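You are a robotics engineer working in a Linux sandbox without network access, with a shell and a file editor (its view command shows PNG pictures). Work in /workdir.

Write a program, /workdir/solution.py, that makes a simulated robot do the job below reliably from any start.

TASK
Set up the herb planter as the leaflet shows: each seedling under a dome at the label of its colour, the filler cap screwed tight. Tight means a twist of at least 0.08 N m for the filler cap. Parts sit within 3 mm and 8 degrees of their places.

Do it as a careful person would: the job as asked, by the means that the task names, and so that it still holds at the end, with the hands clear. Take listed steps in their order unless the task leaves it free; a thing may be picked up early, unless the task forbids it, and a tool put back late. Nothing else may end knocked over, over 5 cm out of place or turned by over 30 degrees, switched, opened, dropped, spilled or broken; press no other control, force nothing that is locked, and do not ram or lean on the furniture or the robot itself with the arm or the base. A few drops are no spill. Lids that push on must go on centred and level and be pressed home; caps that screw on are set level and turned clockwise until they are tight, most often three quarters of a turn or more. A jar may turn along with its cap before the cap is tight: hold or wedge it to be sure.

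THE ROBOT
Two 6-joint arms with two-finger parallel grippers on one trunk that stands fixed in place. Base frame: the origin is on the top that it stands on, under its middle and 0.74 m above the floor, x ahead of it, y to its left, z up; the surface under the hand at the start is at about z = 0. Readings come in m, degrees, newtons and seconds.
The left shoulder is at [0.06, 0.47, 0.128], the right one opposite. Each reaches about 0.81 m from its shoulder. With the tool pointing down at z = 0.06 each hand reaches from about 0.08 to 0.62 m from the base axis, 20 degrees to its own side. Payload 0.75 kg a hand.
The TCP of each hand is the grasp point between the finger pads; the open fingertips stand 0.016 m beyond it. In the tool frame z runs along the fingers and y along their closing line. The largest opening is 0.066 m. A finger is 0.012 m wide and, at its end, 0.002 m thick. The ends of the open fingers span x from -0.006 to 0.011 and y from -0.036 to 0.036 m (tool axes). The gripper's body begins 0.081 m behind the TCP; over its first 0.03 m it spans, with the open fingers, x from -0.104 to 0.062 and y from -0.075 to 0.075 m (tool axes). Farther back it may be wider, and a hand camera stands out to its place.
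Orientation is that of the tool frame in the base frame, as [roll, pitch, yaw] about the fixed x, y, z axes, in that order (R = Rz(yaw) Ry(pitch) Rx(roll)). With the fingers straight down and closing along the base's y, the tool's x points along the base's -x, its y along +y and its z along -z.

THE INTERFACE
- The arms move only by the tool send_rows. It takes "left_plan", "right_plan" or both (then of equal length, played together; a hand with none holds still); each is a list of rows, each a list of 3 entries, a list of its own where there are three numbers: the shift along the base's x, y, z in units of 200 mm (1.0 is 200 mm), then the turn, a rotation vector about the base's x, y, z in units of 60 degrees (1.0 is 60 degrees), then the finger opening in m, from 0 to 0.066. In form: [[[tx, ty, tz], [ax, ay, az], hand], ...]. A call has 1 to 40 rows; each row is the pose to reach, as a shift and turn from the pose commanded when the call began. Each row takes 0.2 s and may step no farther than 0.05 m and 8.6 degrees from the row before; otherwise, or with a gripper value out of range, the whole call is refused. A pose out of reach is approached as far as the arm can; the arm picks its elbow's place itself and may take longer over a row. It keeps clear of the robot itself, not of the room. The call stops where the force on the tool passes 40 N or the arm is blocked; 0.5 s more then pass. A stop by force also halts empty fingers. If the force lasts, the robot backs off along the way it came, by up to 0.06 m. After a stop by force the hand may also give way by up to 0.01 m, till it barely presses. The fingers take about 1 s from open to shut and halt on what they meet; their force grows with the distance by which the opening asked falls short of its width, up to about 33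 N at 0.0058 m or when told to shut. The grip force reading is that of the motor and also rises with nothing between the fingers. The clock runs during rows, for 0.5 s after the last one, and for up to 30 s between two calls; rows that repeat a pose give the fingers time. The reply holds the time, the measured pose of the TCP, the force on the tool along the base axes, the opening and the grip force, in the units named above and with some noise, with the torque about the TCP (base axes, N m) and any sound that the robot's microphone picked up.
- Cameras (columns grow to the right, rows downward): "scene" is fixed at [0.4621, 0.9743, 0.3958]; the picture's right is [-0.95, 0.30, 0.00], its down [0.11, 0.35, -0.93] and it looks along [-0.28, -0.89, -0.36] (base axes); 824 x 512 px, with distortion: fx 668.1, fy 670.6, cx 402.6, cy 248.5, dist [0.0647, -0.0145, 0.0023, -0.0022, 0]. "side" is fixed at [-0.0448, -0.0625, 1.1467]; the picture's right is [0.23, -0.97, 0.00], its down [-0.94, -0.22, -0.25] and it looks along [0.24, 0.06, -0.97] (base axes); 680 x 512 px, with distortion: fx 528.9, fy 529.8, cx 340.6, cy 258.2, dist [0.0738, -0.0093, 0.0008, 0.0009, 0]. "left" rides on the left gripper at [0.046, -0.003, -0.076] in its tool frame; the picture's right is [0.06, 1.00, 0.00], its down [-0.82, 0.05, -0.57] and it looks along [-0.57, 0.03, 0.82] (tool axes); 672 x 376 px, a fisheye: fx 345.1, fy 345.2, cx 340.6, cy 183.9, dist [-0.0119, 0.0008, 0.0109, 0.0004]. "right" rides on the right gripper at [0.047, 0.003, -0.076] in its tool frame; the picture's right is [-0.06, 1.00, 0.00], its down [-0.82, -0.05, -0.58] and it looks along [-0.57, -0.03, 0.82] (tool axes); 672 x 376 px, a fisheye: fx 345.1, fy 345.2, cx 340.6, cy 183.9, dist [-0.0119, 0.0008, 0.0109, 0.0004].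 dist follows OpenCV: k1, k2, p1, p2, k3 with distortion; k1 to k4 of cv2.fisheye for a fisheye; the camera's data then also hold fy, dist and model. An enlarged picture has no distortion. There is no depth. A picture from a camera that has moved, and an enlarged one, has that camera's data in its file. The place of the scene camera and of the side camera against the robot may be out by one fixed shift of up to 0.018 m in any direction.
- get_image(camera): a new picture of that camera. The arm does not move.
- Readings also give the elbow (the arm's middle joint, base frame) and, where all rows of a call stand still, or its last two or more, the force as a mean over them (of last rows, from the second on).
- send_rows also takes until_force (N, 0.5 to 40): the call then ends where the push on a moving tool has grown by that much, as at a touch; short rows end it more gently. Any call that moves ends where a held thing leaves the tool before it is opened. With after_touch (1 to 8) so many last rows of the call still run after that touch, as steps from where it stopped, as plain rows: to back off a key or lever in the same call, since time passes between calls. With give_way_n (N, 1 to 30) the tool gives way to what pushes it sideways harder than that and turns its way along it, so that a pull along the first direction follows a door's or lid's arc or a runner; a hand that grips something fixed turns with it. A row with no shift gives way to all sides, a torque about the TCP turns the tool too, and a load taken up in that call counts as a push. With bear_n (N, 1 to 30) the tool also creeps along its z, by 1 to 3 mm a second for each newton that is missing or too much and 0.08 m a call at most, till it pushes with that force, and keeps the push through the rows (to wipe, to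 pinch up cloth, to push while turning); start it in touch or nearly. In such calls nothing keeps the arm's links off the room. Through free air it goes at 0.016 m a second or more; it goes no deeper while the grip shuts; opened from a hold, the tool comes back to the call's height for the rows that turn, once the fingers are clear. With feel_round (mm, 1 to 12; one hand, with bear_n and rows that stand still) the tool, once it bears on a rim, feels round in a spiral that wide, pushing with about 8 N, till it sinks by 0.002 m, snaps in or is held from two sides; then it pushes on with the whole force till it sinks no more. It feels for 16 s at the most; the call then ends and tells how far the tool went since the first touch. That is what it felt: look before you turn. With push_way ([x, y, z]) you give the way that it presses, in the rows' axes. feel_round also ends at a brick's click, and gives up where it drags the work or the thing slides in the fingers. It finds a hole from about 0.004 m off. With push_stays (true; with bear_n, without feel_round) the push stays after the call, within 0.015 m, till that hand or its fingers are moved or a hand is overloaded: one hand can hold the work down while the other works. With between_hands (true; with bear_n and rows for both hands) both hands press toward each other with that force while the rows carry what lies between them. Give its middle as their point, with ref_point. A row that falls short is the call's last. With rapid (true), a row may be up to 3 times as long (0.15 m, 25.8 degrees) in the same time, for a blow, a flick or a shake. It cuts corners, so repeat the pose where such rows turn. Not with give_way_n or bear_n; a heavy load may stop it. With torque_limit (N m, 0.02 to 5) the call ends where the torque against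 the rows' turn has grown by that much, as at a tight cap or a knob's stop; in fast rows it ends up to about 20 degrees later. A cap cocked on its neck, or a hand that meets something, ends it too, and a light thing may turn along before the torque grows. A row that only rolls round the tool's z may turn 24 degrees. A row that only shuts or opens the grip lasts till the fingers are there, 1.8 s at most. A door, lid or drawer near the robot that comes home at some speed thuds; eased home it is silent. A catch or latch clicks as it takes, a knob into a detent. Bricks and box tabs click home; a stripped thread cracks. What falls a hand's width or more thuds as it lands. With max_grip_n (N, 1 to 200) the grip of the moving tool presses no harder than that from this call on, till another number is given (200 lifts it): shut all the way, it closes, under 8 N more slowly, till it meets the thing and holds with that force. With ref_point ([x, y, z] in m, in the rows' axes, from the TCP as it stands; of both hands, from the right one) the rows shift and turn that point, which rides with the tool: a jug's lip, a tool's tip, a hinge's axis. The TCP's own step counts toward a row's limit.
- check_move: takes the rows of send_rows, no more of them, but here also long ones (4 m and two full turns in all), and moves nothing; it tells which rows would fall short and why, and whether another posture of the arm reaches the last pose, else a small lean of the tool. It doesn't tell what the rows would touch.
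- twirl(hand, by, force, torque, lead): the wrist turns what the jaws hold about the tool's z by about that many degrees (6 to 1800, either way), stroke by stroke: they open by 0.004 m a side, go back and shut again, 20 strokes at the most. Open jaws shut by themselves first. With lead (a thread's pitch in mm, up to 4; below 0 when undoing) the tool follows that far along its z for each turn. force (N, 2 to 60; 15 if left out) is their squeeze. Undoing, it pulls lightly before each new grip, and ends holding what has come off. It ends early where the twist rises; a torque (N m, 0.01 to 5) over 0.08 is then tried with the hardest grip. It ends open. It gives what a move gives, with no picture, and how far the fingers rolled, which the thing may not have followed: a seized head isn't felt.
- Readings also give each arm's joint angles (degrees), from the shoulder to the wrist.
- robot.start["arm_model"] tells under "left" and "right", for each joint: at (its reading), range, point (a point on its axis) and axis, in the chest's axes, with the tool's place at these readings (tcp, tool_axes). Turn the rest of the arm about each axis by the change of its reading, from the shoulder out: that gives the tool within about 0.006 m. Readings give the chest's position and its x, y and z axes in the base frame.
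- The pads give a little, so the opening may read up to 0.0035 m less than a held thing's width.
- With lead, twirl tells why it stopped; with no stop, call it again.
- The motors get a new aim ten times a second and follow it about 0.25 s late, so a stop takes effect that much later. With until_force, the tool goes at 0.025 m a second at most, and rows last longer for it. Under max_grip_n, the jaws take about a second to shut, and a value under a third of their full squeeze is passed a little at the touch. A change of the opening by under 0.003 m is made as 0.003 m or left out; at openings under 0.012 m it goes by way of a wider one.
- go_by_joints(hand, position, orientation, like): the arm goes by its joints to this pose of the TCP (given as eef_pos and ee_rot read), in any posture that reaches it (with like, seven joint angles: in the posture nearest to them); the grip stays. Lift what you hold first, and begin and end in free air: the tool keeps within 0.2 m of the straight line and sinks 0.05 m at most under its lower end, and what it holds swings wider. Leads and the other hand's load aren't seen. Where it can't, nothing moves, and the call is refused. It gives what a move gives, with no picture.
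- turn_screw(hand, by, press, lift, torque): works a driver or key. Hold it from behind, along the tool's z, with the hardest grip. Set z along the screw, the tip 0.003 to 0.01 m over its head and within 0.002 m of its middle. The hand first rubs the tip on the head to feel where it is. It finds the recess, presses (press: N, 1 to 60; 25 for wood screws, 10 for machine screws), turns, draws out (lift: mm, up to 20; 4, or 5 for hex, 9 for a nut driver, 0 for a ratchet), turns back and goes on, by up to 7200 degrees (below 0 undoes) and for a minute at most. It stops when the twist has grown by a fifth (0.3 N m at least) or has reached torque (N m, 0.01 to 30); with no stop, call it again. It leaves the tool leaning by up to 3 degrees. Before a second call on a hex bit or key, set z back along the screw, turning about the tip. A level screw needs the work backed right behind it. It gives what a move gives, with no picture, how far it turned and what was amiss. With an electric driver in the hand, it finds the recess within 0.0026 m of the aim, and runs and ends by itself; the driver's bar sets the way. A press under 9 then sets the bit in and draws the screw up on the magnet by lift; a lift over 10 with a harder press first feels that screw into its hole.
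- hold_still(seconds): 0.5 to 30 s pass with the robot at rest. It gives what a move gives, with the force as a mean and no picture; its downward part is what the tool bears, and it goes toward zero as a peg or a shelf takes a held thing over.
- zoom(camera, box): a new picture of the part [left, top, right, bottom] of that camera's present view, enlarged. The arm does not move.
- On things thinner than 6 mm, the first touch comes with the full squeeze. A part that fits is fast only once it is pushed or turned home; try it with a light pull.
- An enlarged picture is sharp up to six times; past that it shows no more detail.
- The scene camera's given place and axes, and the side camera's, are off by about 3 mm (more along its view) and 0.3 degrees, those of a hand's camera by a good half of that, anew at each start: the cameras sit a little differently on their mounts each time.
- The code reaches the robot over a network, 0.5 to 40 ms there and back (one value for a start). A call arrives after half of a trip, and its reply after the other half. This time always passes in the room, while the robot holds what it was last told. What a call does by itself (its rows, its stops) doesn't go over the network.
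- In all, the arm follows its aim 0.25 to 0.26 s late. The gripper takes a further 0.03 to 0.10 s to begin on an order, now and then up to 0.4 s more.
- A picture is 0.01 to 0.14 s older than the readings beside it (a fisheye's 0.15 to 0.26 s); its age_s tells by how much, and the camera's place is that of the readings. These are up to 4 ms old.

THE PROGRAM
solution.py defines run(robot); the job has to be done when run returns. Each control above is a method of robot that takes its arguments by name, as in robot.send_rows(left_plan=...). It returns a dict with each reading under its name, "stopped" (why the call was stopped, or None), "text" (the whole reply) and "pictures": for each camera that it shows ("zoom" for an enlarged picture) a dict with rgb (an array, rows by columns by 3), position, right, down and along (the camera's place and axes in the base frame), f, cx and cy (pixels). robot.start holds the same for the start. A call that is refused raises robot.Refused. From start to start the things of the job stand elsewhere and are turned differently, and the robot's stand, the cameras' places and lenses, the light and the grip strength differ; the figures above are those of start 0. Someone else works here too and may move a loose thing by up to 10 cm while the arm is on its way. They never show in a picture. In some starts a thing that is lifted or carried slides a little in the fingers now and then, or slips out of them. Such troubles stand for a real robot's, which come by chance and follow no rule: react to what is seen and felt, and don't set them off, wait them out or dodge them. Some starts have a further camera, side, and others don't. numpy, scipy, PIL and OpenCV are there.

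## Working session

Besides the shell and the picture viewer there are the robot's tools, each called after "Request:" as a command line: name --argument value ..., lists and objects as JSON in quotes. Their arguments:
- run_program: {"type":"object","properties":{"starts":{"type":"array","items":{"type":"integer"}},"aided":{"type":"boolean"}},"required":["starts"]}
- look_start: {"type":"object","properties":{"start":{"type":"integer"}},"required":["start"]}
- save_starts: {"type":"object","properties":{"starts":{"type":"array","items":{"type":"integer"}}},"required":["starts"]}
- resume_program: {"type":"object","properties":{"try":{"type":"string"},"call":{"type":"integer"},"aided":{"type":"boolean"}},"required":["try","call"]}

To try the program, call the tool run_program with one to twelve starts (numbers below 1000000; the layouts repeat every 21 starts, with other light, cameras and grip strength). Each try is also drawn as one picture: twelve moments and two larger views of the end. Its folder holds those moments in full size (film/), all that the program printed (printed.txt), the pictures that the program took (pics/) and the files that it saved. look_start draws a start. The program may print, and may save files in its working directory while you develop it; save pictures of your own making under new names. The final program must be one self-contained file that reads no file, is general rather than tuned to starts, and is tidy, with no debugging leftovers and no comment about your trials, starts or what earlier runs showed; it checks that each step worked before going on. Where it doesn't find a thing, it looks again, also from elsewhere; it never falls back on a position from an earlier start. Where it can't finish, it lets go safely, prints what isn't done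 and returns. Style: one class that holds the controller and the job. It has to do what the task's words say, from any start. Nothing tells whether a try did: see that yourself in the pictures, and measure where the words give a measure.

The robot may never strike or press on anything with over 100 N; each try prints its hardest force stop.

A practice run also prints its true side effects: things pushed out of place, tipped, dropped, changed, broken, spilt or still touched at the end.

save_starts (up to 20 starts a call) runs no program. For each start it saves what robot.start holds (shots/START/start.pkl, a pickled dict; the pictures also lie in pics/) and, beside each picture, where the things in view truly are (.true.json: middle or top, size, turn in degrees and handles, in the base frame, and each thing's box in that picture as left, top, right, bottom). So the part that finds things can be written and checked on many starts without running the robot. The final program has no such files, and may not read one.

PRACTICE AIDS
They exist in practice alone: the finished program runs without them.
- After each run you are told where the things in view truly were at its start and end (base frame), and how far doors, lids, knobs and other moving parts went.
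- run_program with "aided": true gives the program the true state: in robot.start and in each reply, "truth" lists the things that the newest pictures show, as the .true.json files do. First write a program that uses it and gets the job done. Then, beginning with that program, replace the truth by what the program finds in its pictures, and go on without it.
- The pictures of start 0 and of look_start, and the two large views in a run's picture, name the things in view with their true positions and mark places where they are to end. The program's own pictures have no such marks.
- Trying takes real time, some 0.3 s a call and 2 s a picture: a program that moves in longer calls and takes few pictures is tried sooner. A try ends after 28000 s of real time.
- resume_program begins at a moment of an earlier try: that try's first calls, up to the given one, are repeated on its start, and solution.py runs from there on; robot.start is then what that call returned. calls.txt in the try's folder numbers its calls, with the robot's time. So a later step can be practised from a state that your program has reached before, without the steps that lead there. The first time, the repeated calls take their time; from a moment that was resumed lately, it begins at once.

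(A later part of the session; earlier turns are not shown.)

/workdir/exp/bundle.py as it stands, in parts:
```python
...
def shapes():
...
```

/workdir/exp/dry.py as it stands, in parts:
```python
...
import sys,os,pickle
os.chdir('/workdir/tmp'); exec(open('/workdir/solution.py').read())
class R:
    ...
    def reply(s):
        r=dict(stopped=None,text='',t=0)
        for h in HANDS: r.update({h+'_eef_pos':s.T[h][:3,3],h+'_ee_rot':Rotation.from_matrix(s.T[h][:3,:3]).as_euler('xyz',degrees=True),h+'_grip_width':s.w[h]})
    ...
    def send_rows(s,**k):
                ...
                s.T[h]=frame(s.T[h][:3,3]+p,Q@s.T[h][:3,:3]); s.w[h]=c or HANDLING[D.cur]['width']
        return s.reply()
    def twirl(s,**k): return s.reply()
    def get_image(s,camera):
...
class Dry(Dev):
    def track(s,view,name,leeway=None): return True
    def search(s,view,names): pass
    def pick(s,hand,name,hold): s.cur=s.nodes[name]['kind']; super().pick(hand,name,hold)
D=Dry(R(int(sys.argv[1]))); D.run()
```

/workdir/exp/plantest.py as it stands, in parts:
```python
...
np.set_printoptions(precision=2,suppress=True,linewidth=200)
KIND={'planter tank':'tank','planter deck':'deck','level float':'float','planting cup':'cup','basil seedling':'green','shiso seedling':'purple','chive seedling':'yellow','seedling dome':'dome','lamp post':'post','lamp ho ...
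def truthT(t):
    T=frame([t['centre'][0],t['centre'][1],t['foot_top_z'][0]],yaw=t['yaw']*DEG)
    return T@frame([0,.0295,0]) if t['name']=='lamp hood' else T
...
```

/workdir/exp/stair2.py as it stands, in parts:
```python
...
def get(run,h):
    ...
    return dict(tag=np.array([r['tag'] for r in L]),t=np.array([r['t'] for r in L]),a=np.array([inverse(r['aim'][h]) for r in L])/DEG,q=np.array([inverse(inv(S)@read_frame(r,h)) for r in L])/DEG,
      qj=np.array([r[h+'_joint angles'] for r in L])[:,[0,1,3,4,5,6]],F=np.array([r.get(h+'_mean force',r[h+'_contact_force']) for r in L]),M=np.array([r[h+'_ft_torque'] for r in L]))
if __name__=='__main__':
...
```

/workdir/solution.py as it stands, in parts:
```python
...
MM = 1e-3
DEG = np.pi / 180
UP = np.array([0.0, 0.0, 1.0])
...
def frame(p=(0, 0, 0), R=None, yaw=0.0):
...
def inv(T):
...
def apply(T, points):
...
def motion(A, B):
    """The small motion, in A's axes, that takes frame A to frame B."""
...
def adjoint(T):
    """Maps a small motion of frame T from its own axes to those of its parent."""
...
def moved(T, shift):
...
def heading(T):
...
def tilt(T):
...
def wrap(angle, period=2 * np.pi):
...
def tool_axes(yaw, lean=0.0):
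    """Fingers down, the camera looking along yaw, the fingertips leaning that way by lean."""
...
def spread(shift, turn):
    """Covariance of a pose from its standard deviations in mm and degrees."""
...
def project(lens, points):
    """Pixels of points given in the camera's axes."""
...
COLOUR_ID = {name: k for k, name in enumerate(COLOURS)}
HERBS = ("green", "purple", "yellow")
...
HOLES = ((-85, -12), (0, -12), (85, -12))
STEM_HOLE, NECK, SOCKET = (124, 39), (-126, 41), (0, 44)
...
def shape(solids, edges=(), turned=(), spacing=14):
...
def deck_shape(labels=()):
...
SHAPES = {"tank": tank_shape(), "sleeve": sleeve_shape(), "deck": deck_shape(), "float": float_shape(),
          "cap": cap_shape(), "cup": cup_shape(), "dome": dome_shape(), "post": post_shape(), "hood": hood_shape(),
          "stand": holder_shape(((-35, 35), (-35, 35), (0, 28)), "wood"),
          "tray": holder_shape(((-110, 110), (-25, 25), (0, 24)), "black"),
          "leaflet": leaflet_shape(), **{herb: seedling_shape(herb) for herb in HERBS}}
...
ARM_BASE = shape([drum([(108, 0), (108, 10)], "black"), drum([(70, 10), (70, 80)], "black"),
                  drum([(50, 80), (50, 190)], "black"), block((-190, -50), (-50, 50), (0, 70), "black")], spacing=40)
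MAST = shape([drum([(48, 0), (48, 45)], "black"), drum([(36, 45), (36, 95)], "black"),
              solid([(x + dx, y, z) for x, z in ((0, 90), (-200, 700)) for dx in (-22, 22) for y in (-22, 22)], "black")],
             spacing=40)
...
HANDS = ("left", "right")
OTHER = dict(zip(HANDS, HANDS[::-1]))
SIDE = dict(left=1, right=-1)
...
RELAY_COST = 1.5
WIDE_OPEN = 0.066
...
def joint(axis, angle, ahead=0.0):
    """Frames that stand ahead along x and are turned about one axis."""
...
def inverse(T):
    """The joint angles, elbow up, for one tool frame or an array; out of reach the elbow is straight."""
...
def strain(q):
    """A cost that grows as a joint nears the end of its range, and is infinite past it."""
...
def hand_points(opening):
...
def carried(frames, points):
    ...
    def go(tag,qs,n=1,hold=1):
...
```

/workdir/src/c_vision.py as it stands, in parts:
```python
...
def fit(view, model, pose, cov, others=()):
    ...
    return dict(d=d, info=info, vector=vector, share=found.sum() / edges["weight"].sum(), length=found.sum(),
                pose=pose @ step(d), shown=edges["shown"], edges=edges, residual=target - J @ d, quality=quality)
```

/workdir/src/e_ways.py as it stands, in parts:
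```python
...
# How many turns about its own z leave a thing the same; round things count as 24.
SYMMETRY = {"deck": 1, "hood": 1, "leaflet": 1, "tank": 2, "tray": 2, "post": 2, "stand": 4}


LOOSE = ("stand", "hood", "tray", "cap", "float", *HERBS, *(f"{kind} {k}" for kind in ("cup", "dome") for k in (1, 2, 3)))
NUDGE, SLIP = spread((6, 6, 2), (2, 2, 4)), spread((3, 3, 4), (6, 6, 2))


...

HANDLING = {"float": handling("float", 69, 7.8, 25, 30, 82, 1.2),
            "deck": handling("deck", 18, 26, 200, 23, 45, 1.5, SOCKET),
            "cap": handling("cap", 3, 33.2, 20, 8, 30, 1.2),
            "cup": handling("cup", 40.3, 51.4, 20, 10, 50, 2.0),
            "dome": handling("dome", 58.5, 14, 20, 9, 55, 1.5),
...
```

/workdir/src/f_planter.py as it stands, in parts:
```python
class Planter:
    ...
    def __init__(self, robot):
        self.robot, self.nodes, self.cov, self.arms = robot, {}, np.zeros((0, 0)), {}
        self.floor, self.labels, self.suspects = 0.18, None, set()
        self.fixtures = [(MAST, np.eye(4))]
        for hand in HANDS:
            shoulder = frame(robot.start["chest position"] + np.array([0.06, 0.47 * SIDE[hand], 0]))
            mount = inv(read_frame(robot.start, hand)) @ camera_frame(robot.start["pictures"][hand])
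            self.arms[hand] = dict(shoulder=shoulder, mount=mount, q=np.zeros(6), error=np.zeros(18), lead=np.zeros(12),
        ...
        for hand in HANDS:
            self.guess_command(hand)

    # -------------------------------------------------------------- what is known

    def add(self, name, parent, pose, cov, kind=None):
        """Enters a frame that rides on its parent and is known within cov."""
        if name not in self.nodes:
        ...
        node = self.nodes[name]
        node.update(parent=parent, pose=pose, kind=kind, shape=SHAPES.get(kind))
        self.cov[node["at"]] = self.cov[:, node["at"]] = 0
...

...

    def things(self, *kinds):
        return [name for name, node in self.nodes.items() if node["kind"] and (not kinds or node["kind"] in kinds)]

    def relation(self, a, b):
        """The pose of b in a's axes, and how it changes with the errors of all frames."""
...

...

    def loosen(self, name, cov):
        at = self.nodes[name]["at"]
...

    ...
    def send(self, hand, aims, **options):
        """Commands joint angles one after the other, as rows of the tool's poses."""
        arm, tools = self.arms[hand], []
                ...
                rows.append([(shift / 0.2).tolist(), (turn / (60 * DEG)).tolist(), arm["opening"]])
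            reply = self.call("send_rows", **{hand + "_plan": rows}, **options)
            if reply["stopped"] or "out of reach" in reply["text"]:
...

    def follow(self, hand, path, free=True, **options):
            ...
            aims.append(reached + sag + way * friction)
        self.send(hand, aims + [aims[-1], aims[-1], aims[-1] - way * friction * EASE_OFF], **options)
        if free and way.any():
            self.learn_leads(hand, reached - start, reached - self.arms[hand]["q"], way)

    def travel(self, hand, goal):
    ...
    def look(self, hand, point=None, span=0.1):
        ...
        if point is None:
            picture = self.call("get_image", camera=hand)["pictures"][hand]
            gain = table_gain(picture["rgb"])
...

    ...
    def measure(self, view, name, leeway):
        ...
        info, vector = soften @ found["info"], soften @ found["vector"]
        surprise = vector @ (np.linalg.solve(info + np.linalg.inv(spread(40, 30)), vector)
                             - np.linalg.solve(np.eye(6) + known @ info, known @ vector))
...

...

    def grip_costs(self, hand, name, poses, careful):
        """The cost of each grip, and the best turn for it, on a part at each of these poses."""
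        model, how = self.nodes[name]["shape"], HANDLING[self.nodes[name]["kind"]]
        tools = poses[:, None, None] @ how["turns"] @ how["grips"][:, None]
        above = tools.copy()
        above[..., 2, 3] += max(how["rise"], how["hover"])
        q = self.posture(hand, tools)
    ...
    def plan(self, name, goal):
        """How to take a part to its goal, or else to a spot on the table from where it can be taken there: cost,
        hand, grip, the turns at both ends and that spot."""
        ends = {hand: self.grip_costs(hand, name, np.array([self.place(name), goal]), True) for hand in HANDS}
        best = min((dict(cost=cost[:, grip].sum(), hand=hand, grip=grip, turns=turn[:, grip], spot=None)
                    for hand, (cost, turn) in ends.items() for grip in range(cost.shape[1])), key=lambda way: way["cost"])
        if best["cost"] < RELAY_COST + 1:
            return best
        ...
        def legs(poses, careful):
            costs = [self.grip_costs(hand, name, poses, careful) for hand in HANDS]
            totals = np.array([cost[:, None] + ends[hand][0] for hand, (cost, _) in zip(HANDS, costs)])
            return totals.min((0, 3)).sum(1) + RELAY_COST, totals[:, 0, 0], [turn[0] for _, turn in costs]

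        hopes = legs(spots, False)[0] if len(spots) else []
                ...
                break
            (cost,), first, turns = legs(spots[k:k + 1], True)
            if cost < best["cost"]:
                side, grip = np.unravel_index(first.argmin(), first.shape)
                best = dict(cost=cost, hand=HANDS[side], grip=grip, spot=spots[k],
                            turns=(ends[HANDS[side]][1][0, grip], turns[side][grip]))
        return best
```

View /workdir/runs/008_start0/film.png

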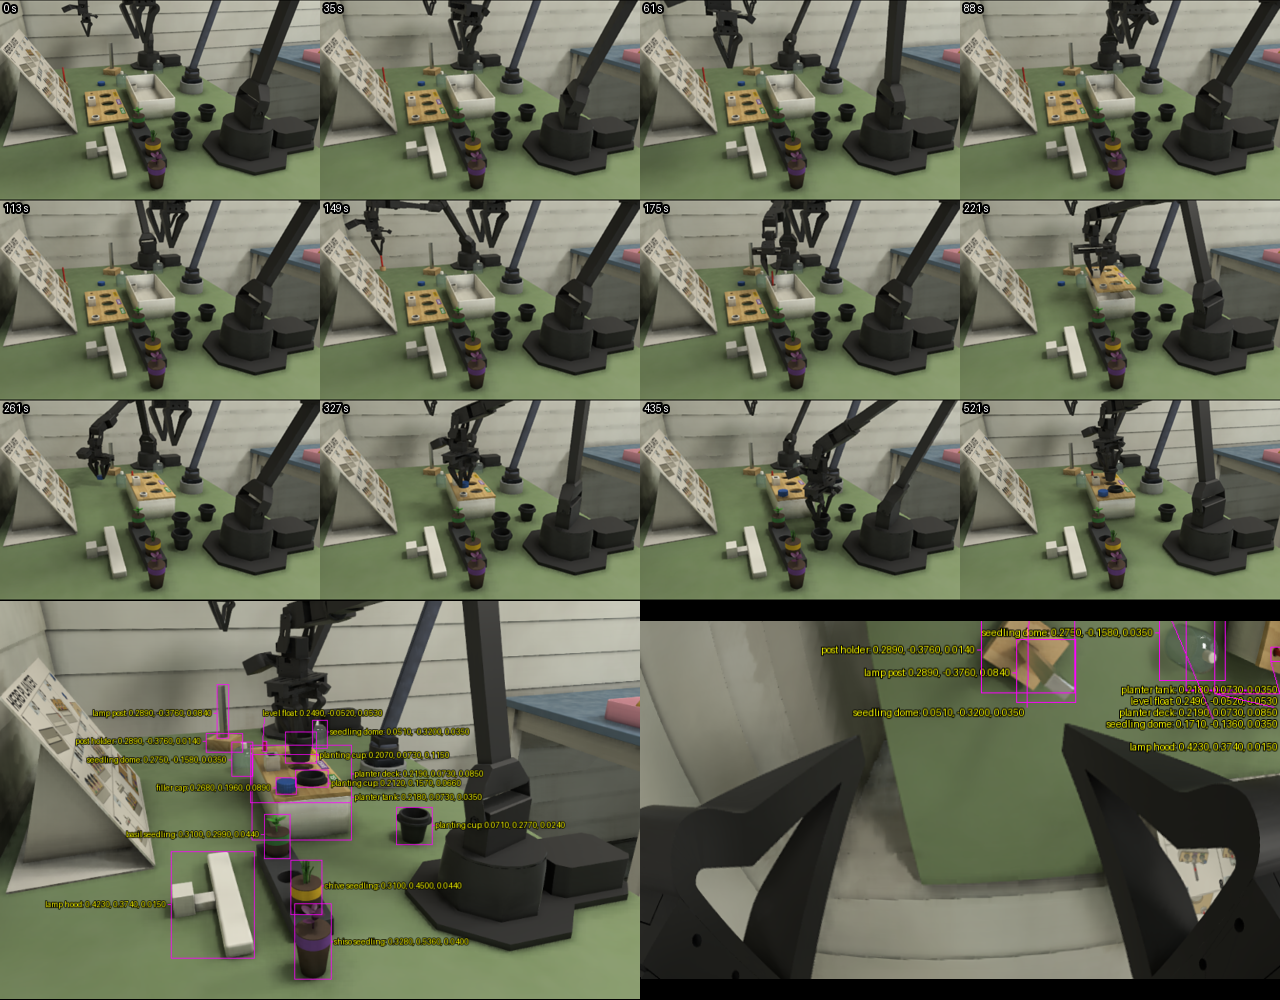

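```bash
cd /workdir && cp -r src tmp/src_before_run && python3 - <<'EOF'
import re
# ---------------- e_ways
s=open('src/e_ways.py').read()
s=s.replace('''SYMMETRY = {"deck": 1, "hood": 1, "leaflet": 1, "tank": 2, "tray": 2, "post": 2, "stand": 4}


LOOSE''','''SYMMETRY = {"deck": 1, "hood": 1, "leaflet": 1, "tank": 2, "tray": 2, "post": 2, "stand": 4}
LOOSE''')
s=s.replace('''NUDGE, SLIP = spread((6, 6, 2), (2, 2, 4)), spread((3, 3, 4), (6, 6, 2))
''','''# How far a thing may have gone unnoticed: standing, in the fingers, and the planter as a whole.
NUDGE, SLIP, SHOVE = spread((6, 6, 2), (2, 2, 4)), spread((3, 3, 4), (6, 6, 2)), spread((6, 6, 0.1), (0.02, 0.02, 2))
WEIGHT = {"deck": 0.21, "hood": 0.12}  # against that of the arm; the other parts weigh next to nothing
SAFE_HEIGHT = 0.18  # above all things; the arms keep to it while one is not found
FINGERTIP = np.array([3.5, 0, 17]) * MM
TIGHT = 0.13  # N m
''')
s=s.replace('''handling("float", 69, 7.8, 25, 30, 82, 1.2)''','''handling("float", 69, 7.8, 25, 26, 78, 1.2)''')
s=s.replace('''handling("cap", 3, 33.2, 20, 8, 30, 1.2)''','''handling("cap", 3, 33.2, 20, 6, 30, 1.2)''')
s=s.replace('''handling("cup", 40.3, 51.4, 20, 10, 50, 2.0)''','''handling("cup", 41.5, 51.4, 15, 10, 50, 2.0)''')
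open('src/e_ways.py','w').write(s)

# ---------------- f_planter
s=open('src/f_planter.py').read()
s=s.replace('''        self.floor, self.labels, self.suspects = 0.18, None, set()
''','''        self.floor, self.labels, self.done, self.shapes = SAFE_HEIGHT, None, [], dict(SHAPES)
''')
s=s.replace("shape=SHAPES.get(kind))","shape=self.shapes.get(kind))")
s=s.replace('''    def relation(self, a, b):''','''    def root(self, name):
        """The thing on the table, or in a hand, that a thing rides on."""
        parent = self.nodes[name]["parent"]
        return name if parent in ("table", *HANDS) else self.root(parent)

    def relation(self, a, b):''')
s=s.replace('''    def loosen(self, name, cov):''','''    def turn_frame(self, name, angle):
        """Turns the frame of a thing that looks the same either way."""
        node, A = self.nodes[name], adjoint(frame(yaw=-angle))
        node["pose"] = node["pose"] @ frame(yaw=angle)
        self.cov[node["at"]] = A @ self.cov[node["at"]]
        self.cov[:, node["at"]] = self.cov[:, node["at"]] @ A.T

    def loosen(self, name, cov):''')
s=s.replace('''        """Commands joint angles one after the other, as rows of the tool's poses."""''','''        """Commands joint angles one after the other, as rows of the tool's poses; returns the last reply."""''')
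s=s.replace('''                self.guess_command(hand)
                raise RuntimeError(f"the {hand} arm was stopped: {reply['stopped'] or 'out of reach'}")
''','''                self.guess_command(hand)
                if "torque_limit" in options and "torque" in str(reply["stopped"]):
                    break
                raise RuntimeError(f"the {hand} arm was stopped: {reply['stopped'] or 'out of reach'}")
        return reply
''')
s=s.replace('''        self.send(hand, aims + [aims[-1], aims[-1], aims[-1] - way * friction * EASE_OFF], **options)
        if free and way.any():
            self.learn_leads(hand, reached - start, reached - self.arms[hand]["q"], way)
''','''        reply = self.send(hand, aims + [aims[-1], aims[-1], aims[-1] - way * friction * EASE_OFF], **options)
        if free and way.any():
            self.learn_leads(hand, reached - start, reached - self.arms[hand]["q"], way)
        return reply
''')
s=s.replace('''    def grip_costs(self, hand, name, poses, careful):
        """The cost of each grip, and the best turn for it, on a part at each of these poses."""
        model, how = self.nodes[name]["shape"], HANDLING[self.nodes[name]["kind"]]
        tools = poses[:, None, None] @ how["turns"] @ how["grips"][:, None]
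''','''    def grip_costs(self, hand, name, poses, careful):
        """The cost of each grip (or of the one it has), and the best turn for it, on a part at each of these poses."""
        model, how = self.nodes[name]["shape"], HANDLING[self.nodes[name]["kind"]]
        grips = inv(self.nodes[name]["pose"])[None] if self.arms[hand]["holds"] == name else how["grips"]
        tools = poses[:, None, None] @ how["turns"] @ grips[:, None]
''')
s=s.replace('''        hand, grip, the turns at both ends and that spot."""''','''        hand, the tool's frame in the part's axes, and that spot."""''')
s=s.replace('''        best = min((dict(cost=cost[:, grip].sum(), hand=hand, grip=grip, turns=turn[:, grip], spot=None)
                    for hand, (cost, turn) in ends.items() for grip in range(cost.shape[1])), key=lambda way: way["cost"])
''','''        how = HANDLING[self.nodes[name]["kind"]]

        def way(cost, hand, grip, spot=None):
            return dict(cost=cost, hand=hand, hold=how["turns"][ends[hand][1][0, grip]] @ how["grips"][grip], spot=spot)

        best = min((way(cost, hand, grip) for hand in HANDS for grip, cost in enumerate(ends[hand][0].sum(0))),
                   key=lambda option: option["cost"])
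''')
s=s.replace('''            costs = [self.grip_costs(hand, name, poses, careful) for hand in HANDS]
            totals = np.array([cost[:, None] + ends[hand][0] for hand, (cost, _) in zip(HANDS, costs)])
            return totals.min((0, 3)).sum(1) + RELAY_COST, totals[:, 0, 0], [turn[0] for _, turn in costs]
''','''            totals = np.array([self.grip_costs(hand, name, poses, careful)[0][:, None] + ends[hand][0] for hand in HANDS])
            return totals.min((0, 3)).sum(1) + RELAY_COST, totals[:, 0, 0]
''')
s=s.replace('''            (cost,), first, turns = legs(spots[k:k + 1], True)''','''            (cost,), first = legs(spots[k:k + 1], True)''')
s=s.replace('''                best = dict(cost=cost, hand=HANDS[side], grip=grip, spot=spots[k],
                            turns=(ends[HANDS[side]][1][0, grip], turns[side][grip]))
''','''                best = way(cost, HANDS[side], grip, spots[k])
''')
open('src/f_planter.py','w').write(s)
EOF
cat > src/g_job.py <<'EOF'

    # -------------------------------------------------------------- finding things

    def review(self, view, apart=()):
        """Corrects the places of the standing things in a view; tells for each whether it is seen."""
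        eye, seen = self.eye(view)[:3, 3], {}
        for name in self.things():
            node, T = self.nodes[name], self.place(name)
            if name in ("leaflet", *apart) or node["parent"] in HANDS or np.linalg.norm(T[:3, 3] - eye) > 0.5:
                continue
            if self.in_sight(view, [(node["shape"], T)]):
                seen[name] = self.track(view, name)
        return seen

    def candidates(self, view, kind, level):
        """Fits of a thing that stands at this level, the best one for each patch of its colour in a view."""
        model, (colour, _, width, needed), eye = self.shapes[kind], CUES[kind], self.eye(view)
        alike = [(other, T) for other, T in self.standing() if other is SHAPES["leaflet"] or colour in other["colours"]]
        others = self.in_sight(view, self.standing() + self.robot_shapes(view))
        H = self.relation("table", view["hand"] + " camera")[1][3:]
        skew_view = np.sqrt(np.trace(H @ self.cov @ H.T) / 3) / DEG + 0.3
        count = SYMMETRY.get(kind, 36)
        for spot in cue_spots(view, moved(eye, -UP * level), kind, self.in_sight(view, alike + self.robot_shapes(view))):
            poses = [frame([*spot[:2], level], yaw=yaw * DEG) @ frame(-model["middle"] * [1, 1, 0])
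                     for yaw in range(0, 360 // count, 10)]
            ranked = sweep(view, eye, model, poses, model["radius"] * 0.9 if width > 20 else 0.03)
            fits = []
            for score, T in ranked[:4 if count == 1 else 2]:
                if score > 0.25:
                    leeway = spread((6, 6, 2 + 4 * skew_view), (skew_view, skew_view, 4 if count < 36 else 0.01))
                    fits.append(fit(view, model, inv(eye) @ T, leeway, others))
            fits = [found for found in fits if found and found["share"] > needed + 0.05 and found["shown"] > 0.55]
            if fits:
                yield max(fits, key=lambda found: found["share"] * found["length"])

    def search(self, view, name):
        """Looks in a view for a thing on the table, or for the planter by its deck."""
        kind = name.split()[0]
        sign, offset = ("deck", self.nodes["deck"]["pose"]) if name == "tank" and "deck" in self.done else (kind, np.eye(4))
        for found in self.candidates(view, sign, offset[2, 3]):
            T = self.eye(view) @ found["pose"] @ inv(offset)
            level = frame([*T[:2, 3], 0.002 if kind in HERBS else 0], yaw=heading(T))
            inner = apply(level, SHAPES[kind]["middle"] + (SHAPES[kind]["corners"] - SHAPES[kind]["middle"]) * 0.6)
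            taken = self.standing(["leaflet", *(["tray"] if kind in HERBS else HERBS if kind == "tray" else [])])
            if clearance(inner, taken + self.fixtures) < 0 or kind in HERBS and band_colour(view, found["pose"]) != kind:
                continue
            self.add(name, "table", level, spread((80, 80, 2.5 if kind in HERBS else 0.2),
                                                  (0.15, 0.15, 20 if kind in SYMMETRY else 0.01)), kind)
            self.constrain(view["hand"] + " camera", name, np.eye(6), motion(level, T), [4 * MM] * 3 + [2 * DEG] * 3)
            self.track(view, name if sign == kind else sign)
            return

    def find_leaflet(self, view):
        """The leaflet stands behind the deck; its place matters only for keeping clear of it."""
        eye, model = self.eye(view), SHAPES["leaflet"]
        poses = [frame([0.55, 0, 0], yaw=yaw * DEG) for yaw in range(-102, -77, 3)]
        others = self.in_sight(view, self.standing(["leaflet"]) + self.robot_shapes(view))
        found = fit(view, model, inv(eye) @ sweep(view, eye, model, poses, 0.13)[0][1],
                    spread((10, 8, 1), (0.5, 0.5, 2)), others)
        if found and found["length"] > self.nodes["leaflet"].get("length", 60) and found["share"] > CUES["leaflet"][3]:
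            T = eye @ found["pose"]
            self.nodes["leaflet"].update(pose=frame([*T[:2, 3], 0], yaw=heading(T)), length=found["length"])

    def find_sleeve(self, view):
        """Turns the tank's frame so that its sleeve is where the deck's small hole will be."""
        shares = []
        for side in (1, -1):
            self.add("sleeve", "tank", seat(np.multiply(STEM_HOLE, side), 0), spread((0.2, 0.2, 0.05), 0.01), "sleeve")
            found = self.measure(view, "sleeve", spread((1, 1, 0.3), 0.1))
            shares.append(found["share"] if found else 0)
        self.nodes["sleeve"].update(pose=seat(STEM_HOLE, 0), kind=None)
        if max(shares) > 0.7 and min(shares) < 0.5:
            if shares[1] > shares[0]:
                self.turn_frame("tank", np.pi)
            self.nodes["sleeve"]["kind"] = "sleeve"

    def find_post(self, view):
        """The post stands in the middle of its stand, one way or the other."""
        shares = []
        for yaw in (0, np.pi / 2):
            self.add("post", "stand", frame([0, 0, 4 * MM], yaw=yaw), spread((0.5, 0.5, 0.3), (0.8, 0.8, 2)), "post")
            found = self.measure(view, "post", spread(0.3, 0.3))
            shares.append(found["share"] if found and found["shown"] > 0.6 else 0)
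        self.nodes["post"].update(pose=frame([0, 0, 4 * MM], yaw=np.argmax(shares) * np.pi / 2), kind=None)
        if max(shares) > 0.65 and min(shares) < max(shares) - 0.15:
            self.nodes["post"]["kind"] = "post"

    def read_labels(self, view):
        """The labels' colours along the deck."""
        pose = inv(self.eye(view)) @ self.place("deck")
        across = np.stack(np.meshgrid(np.arange(-24, 25, 2), np.arange(-59, -47, 2), 14), -1).reshape(-1, 3)
        pixels = project(view["lens"], apply(pose, (across + np.array([[[x, 0, 0]] for x, _ in HOLES])) * MM))
        votes = np.array([(sample(colour_map(view, COLOUR_ID[herb]), pixels) > 0.5).mean(1) for herb in HERBS])
        if sorted(votes.argmax(0)) == [0, 1, 2] and votes.max(0).min() > 0.2:
            self.labels = [HERBS[k] for k in votes.argmax(0)]
            self.nodes["deck"]["shape"] = self.shapes["deck"] = deck_shape(self.labels)

    def missing(self):
        found = self.things() + ["labels"] * bool(self.labels)
        return [name for name in ("deck", "labels", "tank", "sleeve", *LOOSE, "post") if name not in found]

    def take_in(self, view, wanted=None):
        """Learns all that a view tells about the things that are known and those that are missing."""
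        self.review(view)
        finders = dict(labels=self.read_labels, sleeve=self.find_sleeve, post=self.find_post)
        for name in wanted or self.missing():
            if name in self.missing() and FOUND_BY.get(name) not in self.missing():
                finders[name](view) if name in finders else self.search(view, name)

    def survey(self):
        """Finds every part; the views of the planter, from several sides, also show the arms' errors."""
        self.add("leaflet", "table", frame([0.5, 0, 0], yaw=-np.pi / 2), spread(0.01, 0.01), "leaflet")
        for hand in HANDS:
            self.park(hand)
        for hand in HANDS:
            for x, distance, slant, bearing in ((0.43, 0.4, 20, 0), (0.25, 0.36, 10, 0), (0.36, 0.36, 35, 90), (0.33, 0.34, 25, -45)):
                view = self.inspect([hand], (x, 0, 0.01), distance, slant=slant * DEG, bearing=bearing * SIDE[hand] * DEG)
                self.find_tips(view)
                self.take_in(view, ["deck", "labels"])
                if "deck" in self.things():
                    self.take_in(view, ["tank", "sleeve"])
                    if x > 0.4:
                        self.find_leaflet(view)
            for x, y in ((0.4, 0.36), (0.26, 0.3), (0.12, 0.26), (0.54, 0.4), (0.38, 0.56)):
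                self.take_in(self.inspect([hand], (x, y * SIDE[hand], 0.03), 0.34, bearing=0))
            self.park(hand)

    def lose(self, name):
        """Notes that a thing, with what rides on it, is not where it was thought to be."""
        self.nodes[name]["kind"] = None
        return RuntimeError(f"the {name} is not where it was")

    def find_missing(self):
        """Looks for what is missing: from several sides where it was last, then all over the table."""
        grid = [(x, y) for y in (-0.5, -0.3, -0.1, 0.1, 0.3, 0.5) for x in (0.12, 0.3, 0.48)]
        hands, tries = [hand for hand in HANDS if not self.arms[hand]["holds"]], {}
        while self.missing():
            self.floor, name = SAFE_HEIGHT, self.missing()[0]
            k = tries[name] = tries.get(name, -1) + 1
            if k > 2 * len(grid):
                return False
            near = name if name in self.nodes else FOUND_BY.get(name)
            x, y = self.place(near)[:2, 3] if near and k < 6 else grid[k % len(grid)]
            hand = "left" if y > 0 else "right"
            hand = hand if hand in hands else hands[0]
            self.park(OTHER[hand])
            self.take_in(self.inspect([hand], (x, y, 0.03), 0.3 + 0.06 * (k % 2), bearing=k * 50 * DEG, about=[near]))
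        self.floor = 0.0
        return True

    def confirm(self, view, name):
        """Makes sure of a part's place in a close view."""
        if not self.track(view, name, NUDGE):
            raise self.lose(name)
        self.review(view, [name])

    def confirm_site(self, view, name):
        """Makes sure that the planter, of which this is a part, still stands where it did."""
        root = self.root(name)
        for leeway in (SHOVE / 400, SHOVE):
            self.loosen(root, leeway)
            seen = [result for other, result in self.review(view).items() if self.root(other) == root]
            if seen.count(True) >= seen.count(False):
                return
        raise self.lose(root)

    # -------------------------------------------------------------- handling

    def close_on(self, hand, name, hold):
        """Comes down on a part and grips it, with the tool at frame hold in the part's axes."""
        arm, node = self.arms[hand], self.nodes[name]
        how, planned = HANDLING[node["kind"]], self.place(name)
        arm["opening"] = WIDE_OPEN
        self.travel(hand, self.posture(hand, moved(planned @ hold, UP * how["hover"])))
        self.confirm(self.look(hand), name)
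        if np.linalg.norm(motion(planned, self.place(name))[:3]) > 0.012:
            raise RuntimeError(f"the {name} was moved")
        arm["opening"] = how["opening"]
        self.settle(hand, moved(self.place(name) @ hold, UP * (how["hover"] - 0.018)), 3 * MM, 3 * MM, FINGERTIP)
        self.confirm(self.look(hand), name)
        missing = self.settle(hand, self.place(name) @ hold, 1.2 * MM, 0.9 * MM, FINGERTIP, free=False)
        if np.linalg.norm(missing) > 3 * MM:
            raise RuntimeError(f"the fingers met something at the {name}")
        self.grip(hand, 0, max_grip_n=how["force"])
        if not -0.005 < arm["width"] - how["width"] < 0.002:
            raise RuntimeError(f"the {name} is not in the grip")

    def pick(self, hand, name, hold):
        """Grips a part and lifts it free."""
        node = self.nodes[name]
        how = HANDLING[node["kind"]]
        self.close_on(hand, name, hold)
        self.attach(name, hand)
        self.arms[hand]["holds"] = name
        self.loosen(name, spread((0.6, 2, 0.4), (1.5, 1.5, 2 if node["kind"] in SYMMETRY else 0.01)))
        closing = node["pose"][1, :3]
        rows = [np.r_[closing, np.cross(how["point"], closing)], np.r_[0, 0, 0, np.cross(UP, closing)]]
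        offsets = [-apply(node["pose"], how["point"])[1], -closing[2]]
        if node["kind"] in SYMMETRY:
            rows, offsets = rows + [np.r_[0, 0, 0, np.cross([1, 0, 0], closing)]], offsets + [-closing[0]]
        self.constrain(hand, name, rows, offsets, [0.4 * MM, 1 * DEG, 0.7 * DEG][:len(rows)])
        self.steer(hand, moved(self.place(hand), UP * how["rise"]))

    def line_up(self, view, name, parent):
        """Corrects a held part's place in the fingers and that of its seat; tells whether the part is seen."""
        self.review(view) if parent == "table" else self.confirm_site(view, parent)
        return self.track(view, name, SLIP)

    def watch(self, hand, name, parent):
        """Lets the other hand look at a held part and its seat from the side."""
        foot = self.place(name)[:3, 3]
        self.line_up(self.inspect([OTHER[hand]], foot, 0.2, slant=55 * DEG, about=[name, parent]), name, parent)
        self.line_up(self.look(OTHER[hand], foot, 0.11), name, parent)

    def put(self, hand, name, parent, home, careful=False):
        """Sets the held part down at frame home in its parent's axes, and lets go."""
        arm, node = self.arms[hand], self.nodes[name]
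        how = HANDLING[node["kind"]]
        entry = 0 if parent == "table" else how["entry"]
        cost, turn = self.grip_costs(hand, name, (self.place(parent) @ home)[None], True)
        if not np.isfinite(cost[0, 0]):
            raise RuntimeError(f"the {name} cannot be set down from this grip")
        self.turn_frame(name, -heading(how["turns"][turn[0, 0]]))

        def tool_at(height):
            return self.place(parent) @ moved(home, UP * height) @ inv(node["pose"])

        self.travel(hand, self.posture(hand, tool_at(how["rise"])))
        self.loosen(name, spread(0.3, (0.5, 0.5, 0.01)))
        self.line_up(self.look(hand), name, parent)
        self.settle(hand, tool_at(entry + 0.009), 3 * MM, 3 * MM, node["pose"][:3, 3])
        seen = self.line_up(self.look(hand), name, parent)
        if parent != "table" and (careful or not seen or self.doubt(parent, name) > how["slack"] / 3):
            self.watch(hand, name, parent)
        self.settle(hand, tool_at(entry + 0.003), how["slack"] / 2, 1.5 * MM, node["pose"][:3, 3])
        for height in np.linspace(entry + 0.003, -0.003, int(entry / 0.009 + 2.6))[1:]:
            self.steer(hand, tool_at(height), free=False)
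            reached = motion(self.place(parent) @ home, self.place(name))[2]
            self.note("lower", name, height, reached)
            if reached > height + 0.0045:
                break
        if reached > 0.004:
            self.steer(hand, tool_at(how["rise"]), free=False)
            raise RuntimeError(f"the {name} does not go home")
        self.grip(hand, how["opening"])
        arm["holds"] = None
        if parent == "table":
            T = self.place(name)
            self.add(name, parent, frame([*T[:2, 3], 0], yaw=heading(T)),
                     spread((2, 2, 0.2), (0.15, 0.15, 1.5 if node["kind"] in SYMMETRY else 0.01)), node["kind"])
        else:
            self.attach(name, parent)
            self.loosen(name, spread((1, 1, 2), (2, 2, 1 if node["kind"] in SYMMETRY else 0.01)))
            self.constrain(parent, name, np.eye(6), motion(node["pose"], home), [0.8 * MM, 0.8 * MM, 2 * MM] + [1 * DEG] * 3)
            self.loosen(self.root(parent), SHOVE / 40)
        self.withdraw(hand, name)

    def withdraw(self, hand, name):
        """Lifts the open hand off a part and looks how that stands."""
        self.steer(hand, moved(self.place(hand), UP * HANDLING[self.nodes[name]["kind"]]["hover"]))
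        self.grip(hand, WIDE_OPEN)
        view = self.look(hand)
        self.review(view, [name])
        if not self.track(view, name, NUDGE):
            raise self.lose(name)

    def put_aside(self, hand):
        """Sets what a hand holds down on a free spot of the table."""
        name = self.arms[hand]["holds"]
        spots = self.free_spots(name)
        cost = self.grip_costs(hand, name, spots, False)[0][:, 0]
        spots = spots[np.argsort(cost + 3 * np.linalg.norm(spots[:, :3, 3] - self.place(name)[:3, 3], axis=1))[:40]]
        self.put(hand, name, "table", spots[self.grip_costs(hand, name, spots, True)[0][:, 0].argmin()])

    def note(self, *facts):
        pass

    def recover(self):
        """Brings both hands into free air after a step went wrong."""
        for hand, arm in self.arms.items():
            name = arm["holds"]
            if name:
                self.grip(hand, 0)
                if arm["width"] < HANDLING[name.split()[0]]["width"] - 0.005:
                    self.attach(name, "table")
                    self.lose(name)
                    arm["holds"] = None
            if not arm["holds"] and arm["opening"] == 0:
                self.grip(hand, min(arm["width"] + 0.02, WIDE_OPEN))
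            if self.room(hand, arm["q"]) < 0.012:
                self.steer(hand, moved(self.place(hand), UP * 0.04), free=False)

    # -------------------------------------------------------------- the job

    def steps(self):
        """Each part with what it goes on and its frame there, in the leaflet's order."""
        yield "float", "tank", seat(STEM_HOLE, 8)
        yield "deck", "tank", seat((0, 0), 64)
        yield "cap", "deck", seat(NECK, 18.5)
        for k in range(3):
            yield f"cup {k + 1}", "deck", seat(HOLES[k], -22)
        for k in range(3):
            yield (self.labels or HERBS)[k], f"cup {k + 1}", seat((0, 0), 3)
        for k in range(3):
            yield f"dome {k + 1}", f"cup {k + 1}", seat((0, 0), 39)
        yield "post", "deck", seat(SOCKET, 14)
        yield "hood", "post", seat((0, 0), 134)

    def seated(self, name, parent, home):
        if name not in self.things() or self.nodes[name]["parent"] != parent:
            return False
        off = motion(home, self.nodes[name]["pose"])
        turn = off[3:] if name in SYMMETRY else off[3:5]
        return np.linalg.norm(off[:3]) < 3 * MM and np.linalg.norm(turn) < 5 * DEG

    def install(self, name, parent, home, attempt):
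        """Takes a part to its seat, or to a spot on the table from where that can be reached."""
        holders = [hand for hand in HANDS if self.arms[hand]["holds"]]
        if holders and attempt % 3:
            self.put(holders[0], name, parent, home, careful=True)
        elif holders:
            self.put_aside(holders[0])
        else:
            way = self.plan(name, self.place(parent) @ home)
            if not np.isfinite(way["cost"]):
                raise RuntimeError(f"no way to bring the {name} to its place")
            self.park(OTHER[way["hand"]])
            self.pick(way["hand"], name, way["hold"])
            self.put(way["hand"], name, *((parent, home) if way["spot"] is None else ("table", way["spot"])))

    def plan_stroke(self):
        """The hand, and its frame on the cap, from which it can turn farthest clockwise; with that angle."""
        yaws = -np.arange(72) * 10 * DEG
        holds = joint(2, yaws) @ frame([0, 0, 0.02], tool_axes(0))
        options = []
        for hand in HANDS:
            q = self.posture(hand, self.place("cap") @ holds)
            others = self.standing(["cap", "deck", "tank"]) + self.fixtures
            cost = strain(q) + crowding(carried(self.place("cap") @ holds, hand_points(0.05)), others, 5 * MM, 20 * MM)
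            for first in range(36):
                count = np.argmin((cost[first:] < 1.5) & (q[first:, 5] >= q[first, 5]) & (yaws[first] - yaws[first:] < 5.5))
                options.append((min(count, 25) - 10 * cost[first], hand, holds[first], (count - 1) * 10 * DEG))
        return max(options, key=lambda option: option[0])[1:]

    def screw_cap(self):
        """One stroke on the cap; True if it ended at the twist that counts as tight, twice in the same place."""
        hand, hold, angle = self.plan_stroke()
        if angle < 30 * DEG:
            raise RuntimeError("no room to turn the cap")
        self.park(OTHER[hand])
        self.close_on(hand, "cap", hold)
        arm, start, tight = self.arms[hand], self.arms[hand]["q"], False
        sink = self.posture(hand, moved(self.place(hand), -UP * MM)) - start
        for part in range(12):
            first = arm["q"][5] - start[5]
            path = [start + sink * (1 + 3 * turn / (2 * np.pi)) + turn * np.eye(6)[5]
                    for turn in np.arange(first + 3 * DEG, min(angle, first + 40 * DEG), 3 * DEG)]
            if not path:
                break
            reply = self.follow(hand, path, free=False, torque_limit=TIGHT)
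            self.note("screw", (arm["q"][5] - start[5]) / DEG, reply["stopped"], reply[hand + "_ft_torque"], reply[hand + "_contact_force"],
                      (inverse(arm["command"]) - arm["q"]) / DEG, arm["tool"][:3, 3] / MM, arm["width"], reply["text"].split("\n")[-3:])
            if reply["stopped"]:
                if tight:
                    break
                tight = True
        self.grip(hand, HANDLING["cap"]["opening"])
        self.loosen("cap", spread((0.5, 0.5, 2), (1, 1, 0.01)))
        self.loosen("tank", SHOVE / 4)
        self.withdraw(hand, "cap")
        return tight

    def finish(self, name, parent, home):
        """Works at one step till it is done, making good what goes wrong; False if it cannot be done."""
        for attempt in range(10):
            try:
                if not self.find_missing():
                    return False
                if not self.seated(name, parent, home):
                    self.install(name, parent, home, attempt)
                if self.seated(name, parent, home) and (name != "cap" or self.screw_cap()):
                    return True
            except RuntimeError as trouble:
                print(f"{name}: {trouble}")
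                self.recover()
        return False

    def run(self):
        try:
            self.survey()
            self.find_missing()
            for name, parent, home in self.steps():
                if not self.finish(name, parent, home):
                    break
                self.done.append(name)
            for hand in HANDS:
                if self.arms[hand]["holds"]:
                    self.put_aside(hand)
            for hand in HANDS:
                self.park(hand)
        except RuntimeError as trouble:
            print(trouble)
        left = [name for name, _, _ in self.steps() if name not in self.done]
        print("Not done: " + ", ".join(left) if left else "The planter is set up.")


def run(robot):
    Planter(robot).run()
EOF
python3 - <<'EOF'
s=open('/workdir/src/e_ways.py').read()
s=s.replace('''# How far a thing may have gone''','''FOUND_BY = dict(labels="deck", sleeve="tank", post="stand")
# How far a thing may have gone''')
open('/workdir/src/e_ways.py','w').write(s)
s=open('/workdir/src/f_planter.py').read()
s=s.replace('''        return [name for name, node in self.nodes.items() if node["kind"] and (not kinds or node["kind"] in kinds)]''','''        """The things whose place is known."""
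        return [name for name, node in self.nodes.items() if node["kind"] and self.nodes[self.root(name)]["kind"]]''').replace("def things(self, *kinds):","def things(self):")
s=s.replace('''                if "torque_limit" in options and "torque" in str(reply["stopped"]):
                    break
''','''                if "torque_limit" in options and "torque" in str(reply["stopped"]):
                    return reply
''')
open('/workdir/src/f_planter.py','w').write(s)
EOF
cat > dev.py <<'EOF'


# ================================================================== development wrapper (not in the final program)
import pickle, time, traceback, os, base64, zlib
np.set_printoptions(precision=2, suppress=True, linewidth=220, floatmode='fixed', sign=' ')
KIND={'planter tank':'tank','planter deck':'deck','level float':'float','planting cup':'cup','basil seedling':'green','shiso seedling':'purple','chive seedling':'yellow','seedling dome':'dome','lamp post':'post','lamp hood':'hood','filler cap':'cap','post holder':'stand','seedling holder':'tray'}
def truthT(t):
    T=frame([t['centre'][0],t['centre'][1],t['foot_top_z'][0]],yaw=t['yaw']*DEG)
    return T@frame([0,.0295,0]) if t['name']=='lamp hood' else T
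RESUME=None
class Dev(Planter):
    def __init__(s,robot):
        s.n=0; s.t0=time.time(); s.f=open('dev.txt','w'); s.logf=open('log.pkl','wb'); s.truth=robot.start.get('truth') or []; s.time=0; s.im=None
        s.seen=[dict(t) for t in s.truth]; os.makedirs('v',exist_ok=True); s.keep('start',{},robot.start); s.resumed=bool(RESUME)
        if RESUME:
            s.__dict__.update(pickle.loads(zlib.decompress(base64.b64decode(RESUME)))); s.robot=robot; s.resumed=True
            robot.start=dict(robot.start,pictures=s.lenses); s.shapes=dict(SHAPES,deck=deck_shape(s.labels or ()))
            for n,v in s.nodes.items(): v['shape']=s.shapes.get(n.split()[0])
            s.fixtures=[(MAST,np.eye(4))]+[(ARM_BASE,frame(a['shoulder'][:3,3]*[1,1,0])) for a in s.arms.values()]
        else:
            s.lenses={h:dict(robot.start['pictures'][h],rgb=np.zeros(robot.start['pictures'][h]['rgb'].shape[:2],bool)) for h in HANDS}; super().__init__(robot)
    def keep(s,control,args,r):
        pickle.dump(dict(r,control=control,args=args,n=s.n,pictures={c:dict(p) for c,p in r.get('pictures',{}).items() if control in('start','get_image','zoom')}),s.logf); s.logf.flush()
    def note(s,*a):
        print('%4d %5.0f %5.0f'%(s.n,s.time,time.time()-s.t0),*[('%.4f'%x if isinstance(x,float) else x) for x in a],file=s.f,flush=True)
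    def call(s,control,**a):
        s.n+=1
        try: r=super().call(control,**a)
        except RuntimeError: s.n-=1; raise
        s.keep(control,a,r); s.time=r.get('t',s.time)
        if 'truth' in r: s.truth=r['truth']
        extra=[l for l in r['text'].split('\n') if l and not l.startswith(('left_','right_','chest','t:'))]
        if control=='send_rows' and (r.get('stopped') or extra): s.note('REPLY',r.get('stopped'),extra)
        return r
    def flush_view(s):
        if s.im is not None: cv2.imwrite(s.im[0],s.im[1],[cv2.IMWRITE_JPEG_QUALITY,85])
        s.im=None
    def look(s,hand,*a,**k):
        s.flush_view(); v=super().look(hand,*a,**k); sc=2 if v['blur']==1 else 1
        s.im=['v/%04d.jpg'%s.n,cv2.resize(np.clip(v['rgb'][...,::-1]*1.2,0,255).astype(np.uint8),None,fx=sc,fy=sc,interpolation=cv2.INTER_CUBIC),sc]
        cv2.putText(s.im[1],'%d %s'%(s.n,hand),(5,20),0,.7,(0,255,255),2); s.note('look',hand,'zoom' if sc==1 else '','tcp',s.place(hand)[:3,3]*1e3); return v
    def measure(s,view,name,leeway):
        r=super().measure(view,name,leeway); s.fits.append(r); return r
    fits=[]
    def true_of(s,name):
        kind=name.split()[0]; c=[t for t in s.truth if KIND.get(t['name'])==kind]
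        if c: mid=apply(s.place(name),SHAPES[kind]['middle']); return min(c,key=lambda t:np.linalg.norm(mid-t['centre']))
    def true_error(s,name):
        kind=name.split()[0]; T=s.place(name); t=s.true_of(name)
        if not t: return ''
        e=(apply(T,SHAPES[kind]['middle'])-t['centre'])/MM
        return 'err %s tilt %.1f/%s'%(e,tilt(T)/DEG,t['tilt'])+(' yaw %.1f'%(wrap(heading(T)-t['yaw']*DEG,2*np.pi/SYMMETRY[kind])/DEG) if kind in SYMMETRY else '')
    def track(s,view,name,leeway=None):
        s.fits=[]; ok=super().track(view,name,leeway); rs=[r for r in s.fits if r]
        if rs:
            r=rs[-1] if len(rs)>1 and rs[-1]['share']>rs[0]['share']+.08 else rs[0]; sc=s.im[2] if s.im else 1
            for u,q,e in zip(project(view['lens'],apply(r['pose'],r['edges']['P'])),r['quality'],r['residual']) if s.im else ():
                cv2.circle(s.im[1],tuple(int(x) for x in np.round(((u+.5)*sc-.5)*8)),7,(0,255,0) if q>.25 and abs(e)<1.2*view['blur'] else (0,0,255) if q>.25 else (255,0,255),-1,shift=3)
            s.note('   ',name.ljust(7),ok,'sh %.2f len %3d shown %.2f chi %4.1f'%(r['share'],r['length'],r['shown'],r['surprise']),'d',r['d'][:3]/MM,r['d'][3:]/DEG,s.true_error(name))
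        elif leeway is not None: s.note('   ',name.ljust(7),ok)
        return ok
    def search(s,view,name):
        super().search(view,name)
        if name in s.things(): s.note('FOUND',name,s.place(name)[:3,3]/MM,s.true_error(name))
    def steer(s,hand,goal,free=True,**k):
        m=super().steer(hand,goal,free,**k); s.note('steer',hand,'free' if free else 'touch','miss',m/MM,'rot',motion(s.place(hand),goal)[3:]/DEG,'z %.1f'%(goal[2,3]/MM),'lag',(inverse(s.arms[hand]['command'])-s.arms[hand]['q'])/DEG); return m
    def travel(s,hand,goal):
        super().travel(hand,goal); s.note('travel',hand,'miss',(goal-s.arms[hand]['q'])/DEG,'q',s.arms[hand]['q']/DEG)
    def grip(s,hand,opening,**k):
        super().grip(hand,opening,**k); s.note('grip',hand,float(opening),'width %.1f'%(s.arms[hand]['width']/MM))
    def doubt(s,a,b):
        d=super().doubt(a,b); s.note('doubt',a,b,'%.2f'%(d/MM)); return d
    def plan(s,name,goal):
        w=super().plan(name,goal); s.note('PLAN',name,w['hand'],'lean %.0f'%(np.arcsin(w['hold'][2,0])/DEG),'cost %.1f'%w['cost'],None if w['spot'] is None else w['spot'][:2,3]); return w
    def recover(s):
        s.note('TROUBLE',traceback.format_exc().strip().split('\n')[-1]); super().recover()
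    def state(s):
        for h,a in s.arms.items(): s.note(h,'offsets',a['error'][:6]/DEG,'base',(s.place(h+' base')[:3,3]-a['shoulder'][:3,3])/MM,'mount',motion(a['mount'],s.nodes[h+' camera']['pose'])[:3]/MM)
        for name in s.things():
            s.note('  =',name.ljust(7),s.nodes[name]['parent'].ljust(7),s.nodes[name]['pose'][:3,3]/MM,'yaw %.1f'%(heading(s.nodes[name]['pose'])/DEG),s.true_error(name) if name not in('leaflet','sleeve') else '')
    def save(s,tag):
        keep={k:v for k,v in s.__dict__.items() if k not in('robot','f','logf','im','fits','t0','shapes','fixtures')}
        keep['nodes']={k:dict(v,shape=None) for k,v in s.nodes.items()}
        pickle.dump(keep,open('state_%04d.pkl'%s.n,'wb')); s.note('STATE',tag,s.n)
    def survey(s):
        if not s.resumed: super().survey(); s.state(); s.note('MISSING',s.missing())
    def finish(s,name,parent,home):
        if name in s.done: s.done.remove(name); return True
        s.save('before '+name); ok=super().finish(name,parent,home)
        s.note('DONE' if ok else 'FAILED',name,*((motion(home,s.nodes[name]['pose'])[:3]/MM,motion(home,s.nodes[name]['pose'])[3:]/DEG,s.true_of(name)) if name in s.nodes else ())); return ok
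    def run(s):
        try: super().run()
        except Exception:
            s.note(traceback.format_exc()); print(traceback.format_exc()[-600:])
        finally:
            s.flush_view(); s.state(); print('calls',s.n,'real %.0f'%(time.time()-s.t0))
def run(robot):
    Dev(robot).run()
EOF
cat > build.py <<'EOF'
import sys,glob,base64,zlib
s=''.join(open(f).read() for f in sorted(glob.glob('/workdir/src/[a-z]_*.py')))
if 'dev' in sys.argv:
    d=open('/workdir/dev.py').read()
    for a in sys.argv:
        if a.endswith('.pkl'): d=d.replace('RESUME=None','RESUME=%r'%base64.b64encode(zlib.compress(open(a,'rb').read())))
    s+=d
open('/workdir/solution.py','w').write(s); compile(s,'solution.py','exec'); print(len(s.split('\n')),'lines')
EOF
python3 - <<'EOF'
s=open('/workdir/exp/dry.py').read()
s=s.replace("r=dict(stopped=None,text='',t=0)","r=dict(stopped=None,text='',t=0,left_ft_torque=0,right_ft_torque=0,left_contact_force=0,right_contact_force=0)")
s=s.replace("        return s.reply()\n    def twirl","        return dict(s.reply(),stopped='torque' if 'torque_limit' in k and np.random.rand()<.3 else None)\n    def twirl")
s=s.replace('''    def search(s,view,names): pass
    def pick(s,hand,name,hold): s.cur=s.nodes[name]['kind']; super().pick(hand,name,hold)
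''','''    def search(s,view,name):
        kind=name.split()[0]; c=[t for t in s.truth if KIND.get(t['name'])==kind]; t=c[min(len(c)-1,int(name[-1])-1 if ' ' in name else 0)]
        s.add(name,'table',truthT(t),spread(1,1),kind)
    def read_labels(s,view): s.labels=list(HERBS)
    def find_sleeve(s,view): s.add("sleeve","tank",seat(STEM_HOLE,0),spread(.1,.1),"sleeve")
    def find_post(s,view): s.search(view,'post')
    def leads(s,hand,q): return np.zeros(6),np.zeros(6)
    def learn_leads(s,*a): pass
    def close_on(s,hand,name,hold): s.cur=s.nodes[name]['kind']; super().close_on(hand,name,hold)
''')
open('/workdir/exp/dry.py','w').write(s)
EOF
python3 build.py dev && time python3 exp/dry.py 0 && grep -E "PLAN|DONE|FAILED|TROUBLE|screw" tmp/dev.txt | cut -c1-150
```

```text
1841 lines
Traceback (most recent call last):
  File "<string>", line 1834, in run
  File "<string>", line 1724, in run
  File "<string>", line 1828, in survey
  File "<string>", line 1459, in survey
  File "<string>", line 1442, in take_in
  File "/workdir/exp/dry.py", line 33, in search
    kind=name.split()[0]; c=[t for t in s.truth if KIND.get(t['name'])==kind]; t=c[min(len(c)-1,int(name[-1])-1 if ' ' in name else 0)]
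                                                                                 ~^^^^^^^^^^^^^^^^^^^^^^^^^^^^^^^^^^^^^^^^^^^^^^^^^^^^^
IndexError: list index out of range

calls 13 real 1
real	0m2.549s
user	0m2.695s
sys	0m0.394s
```

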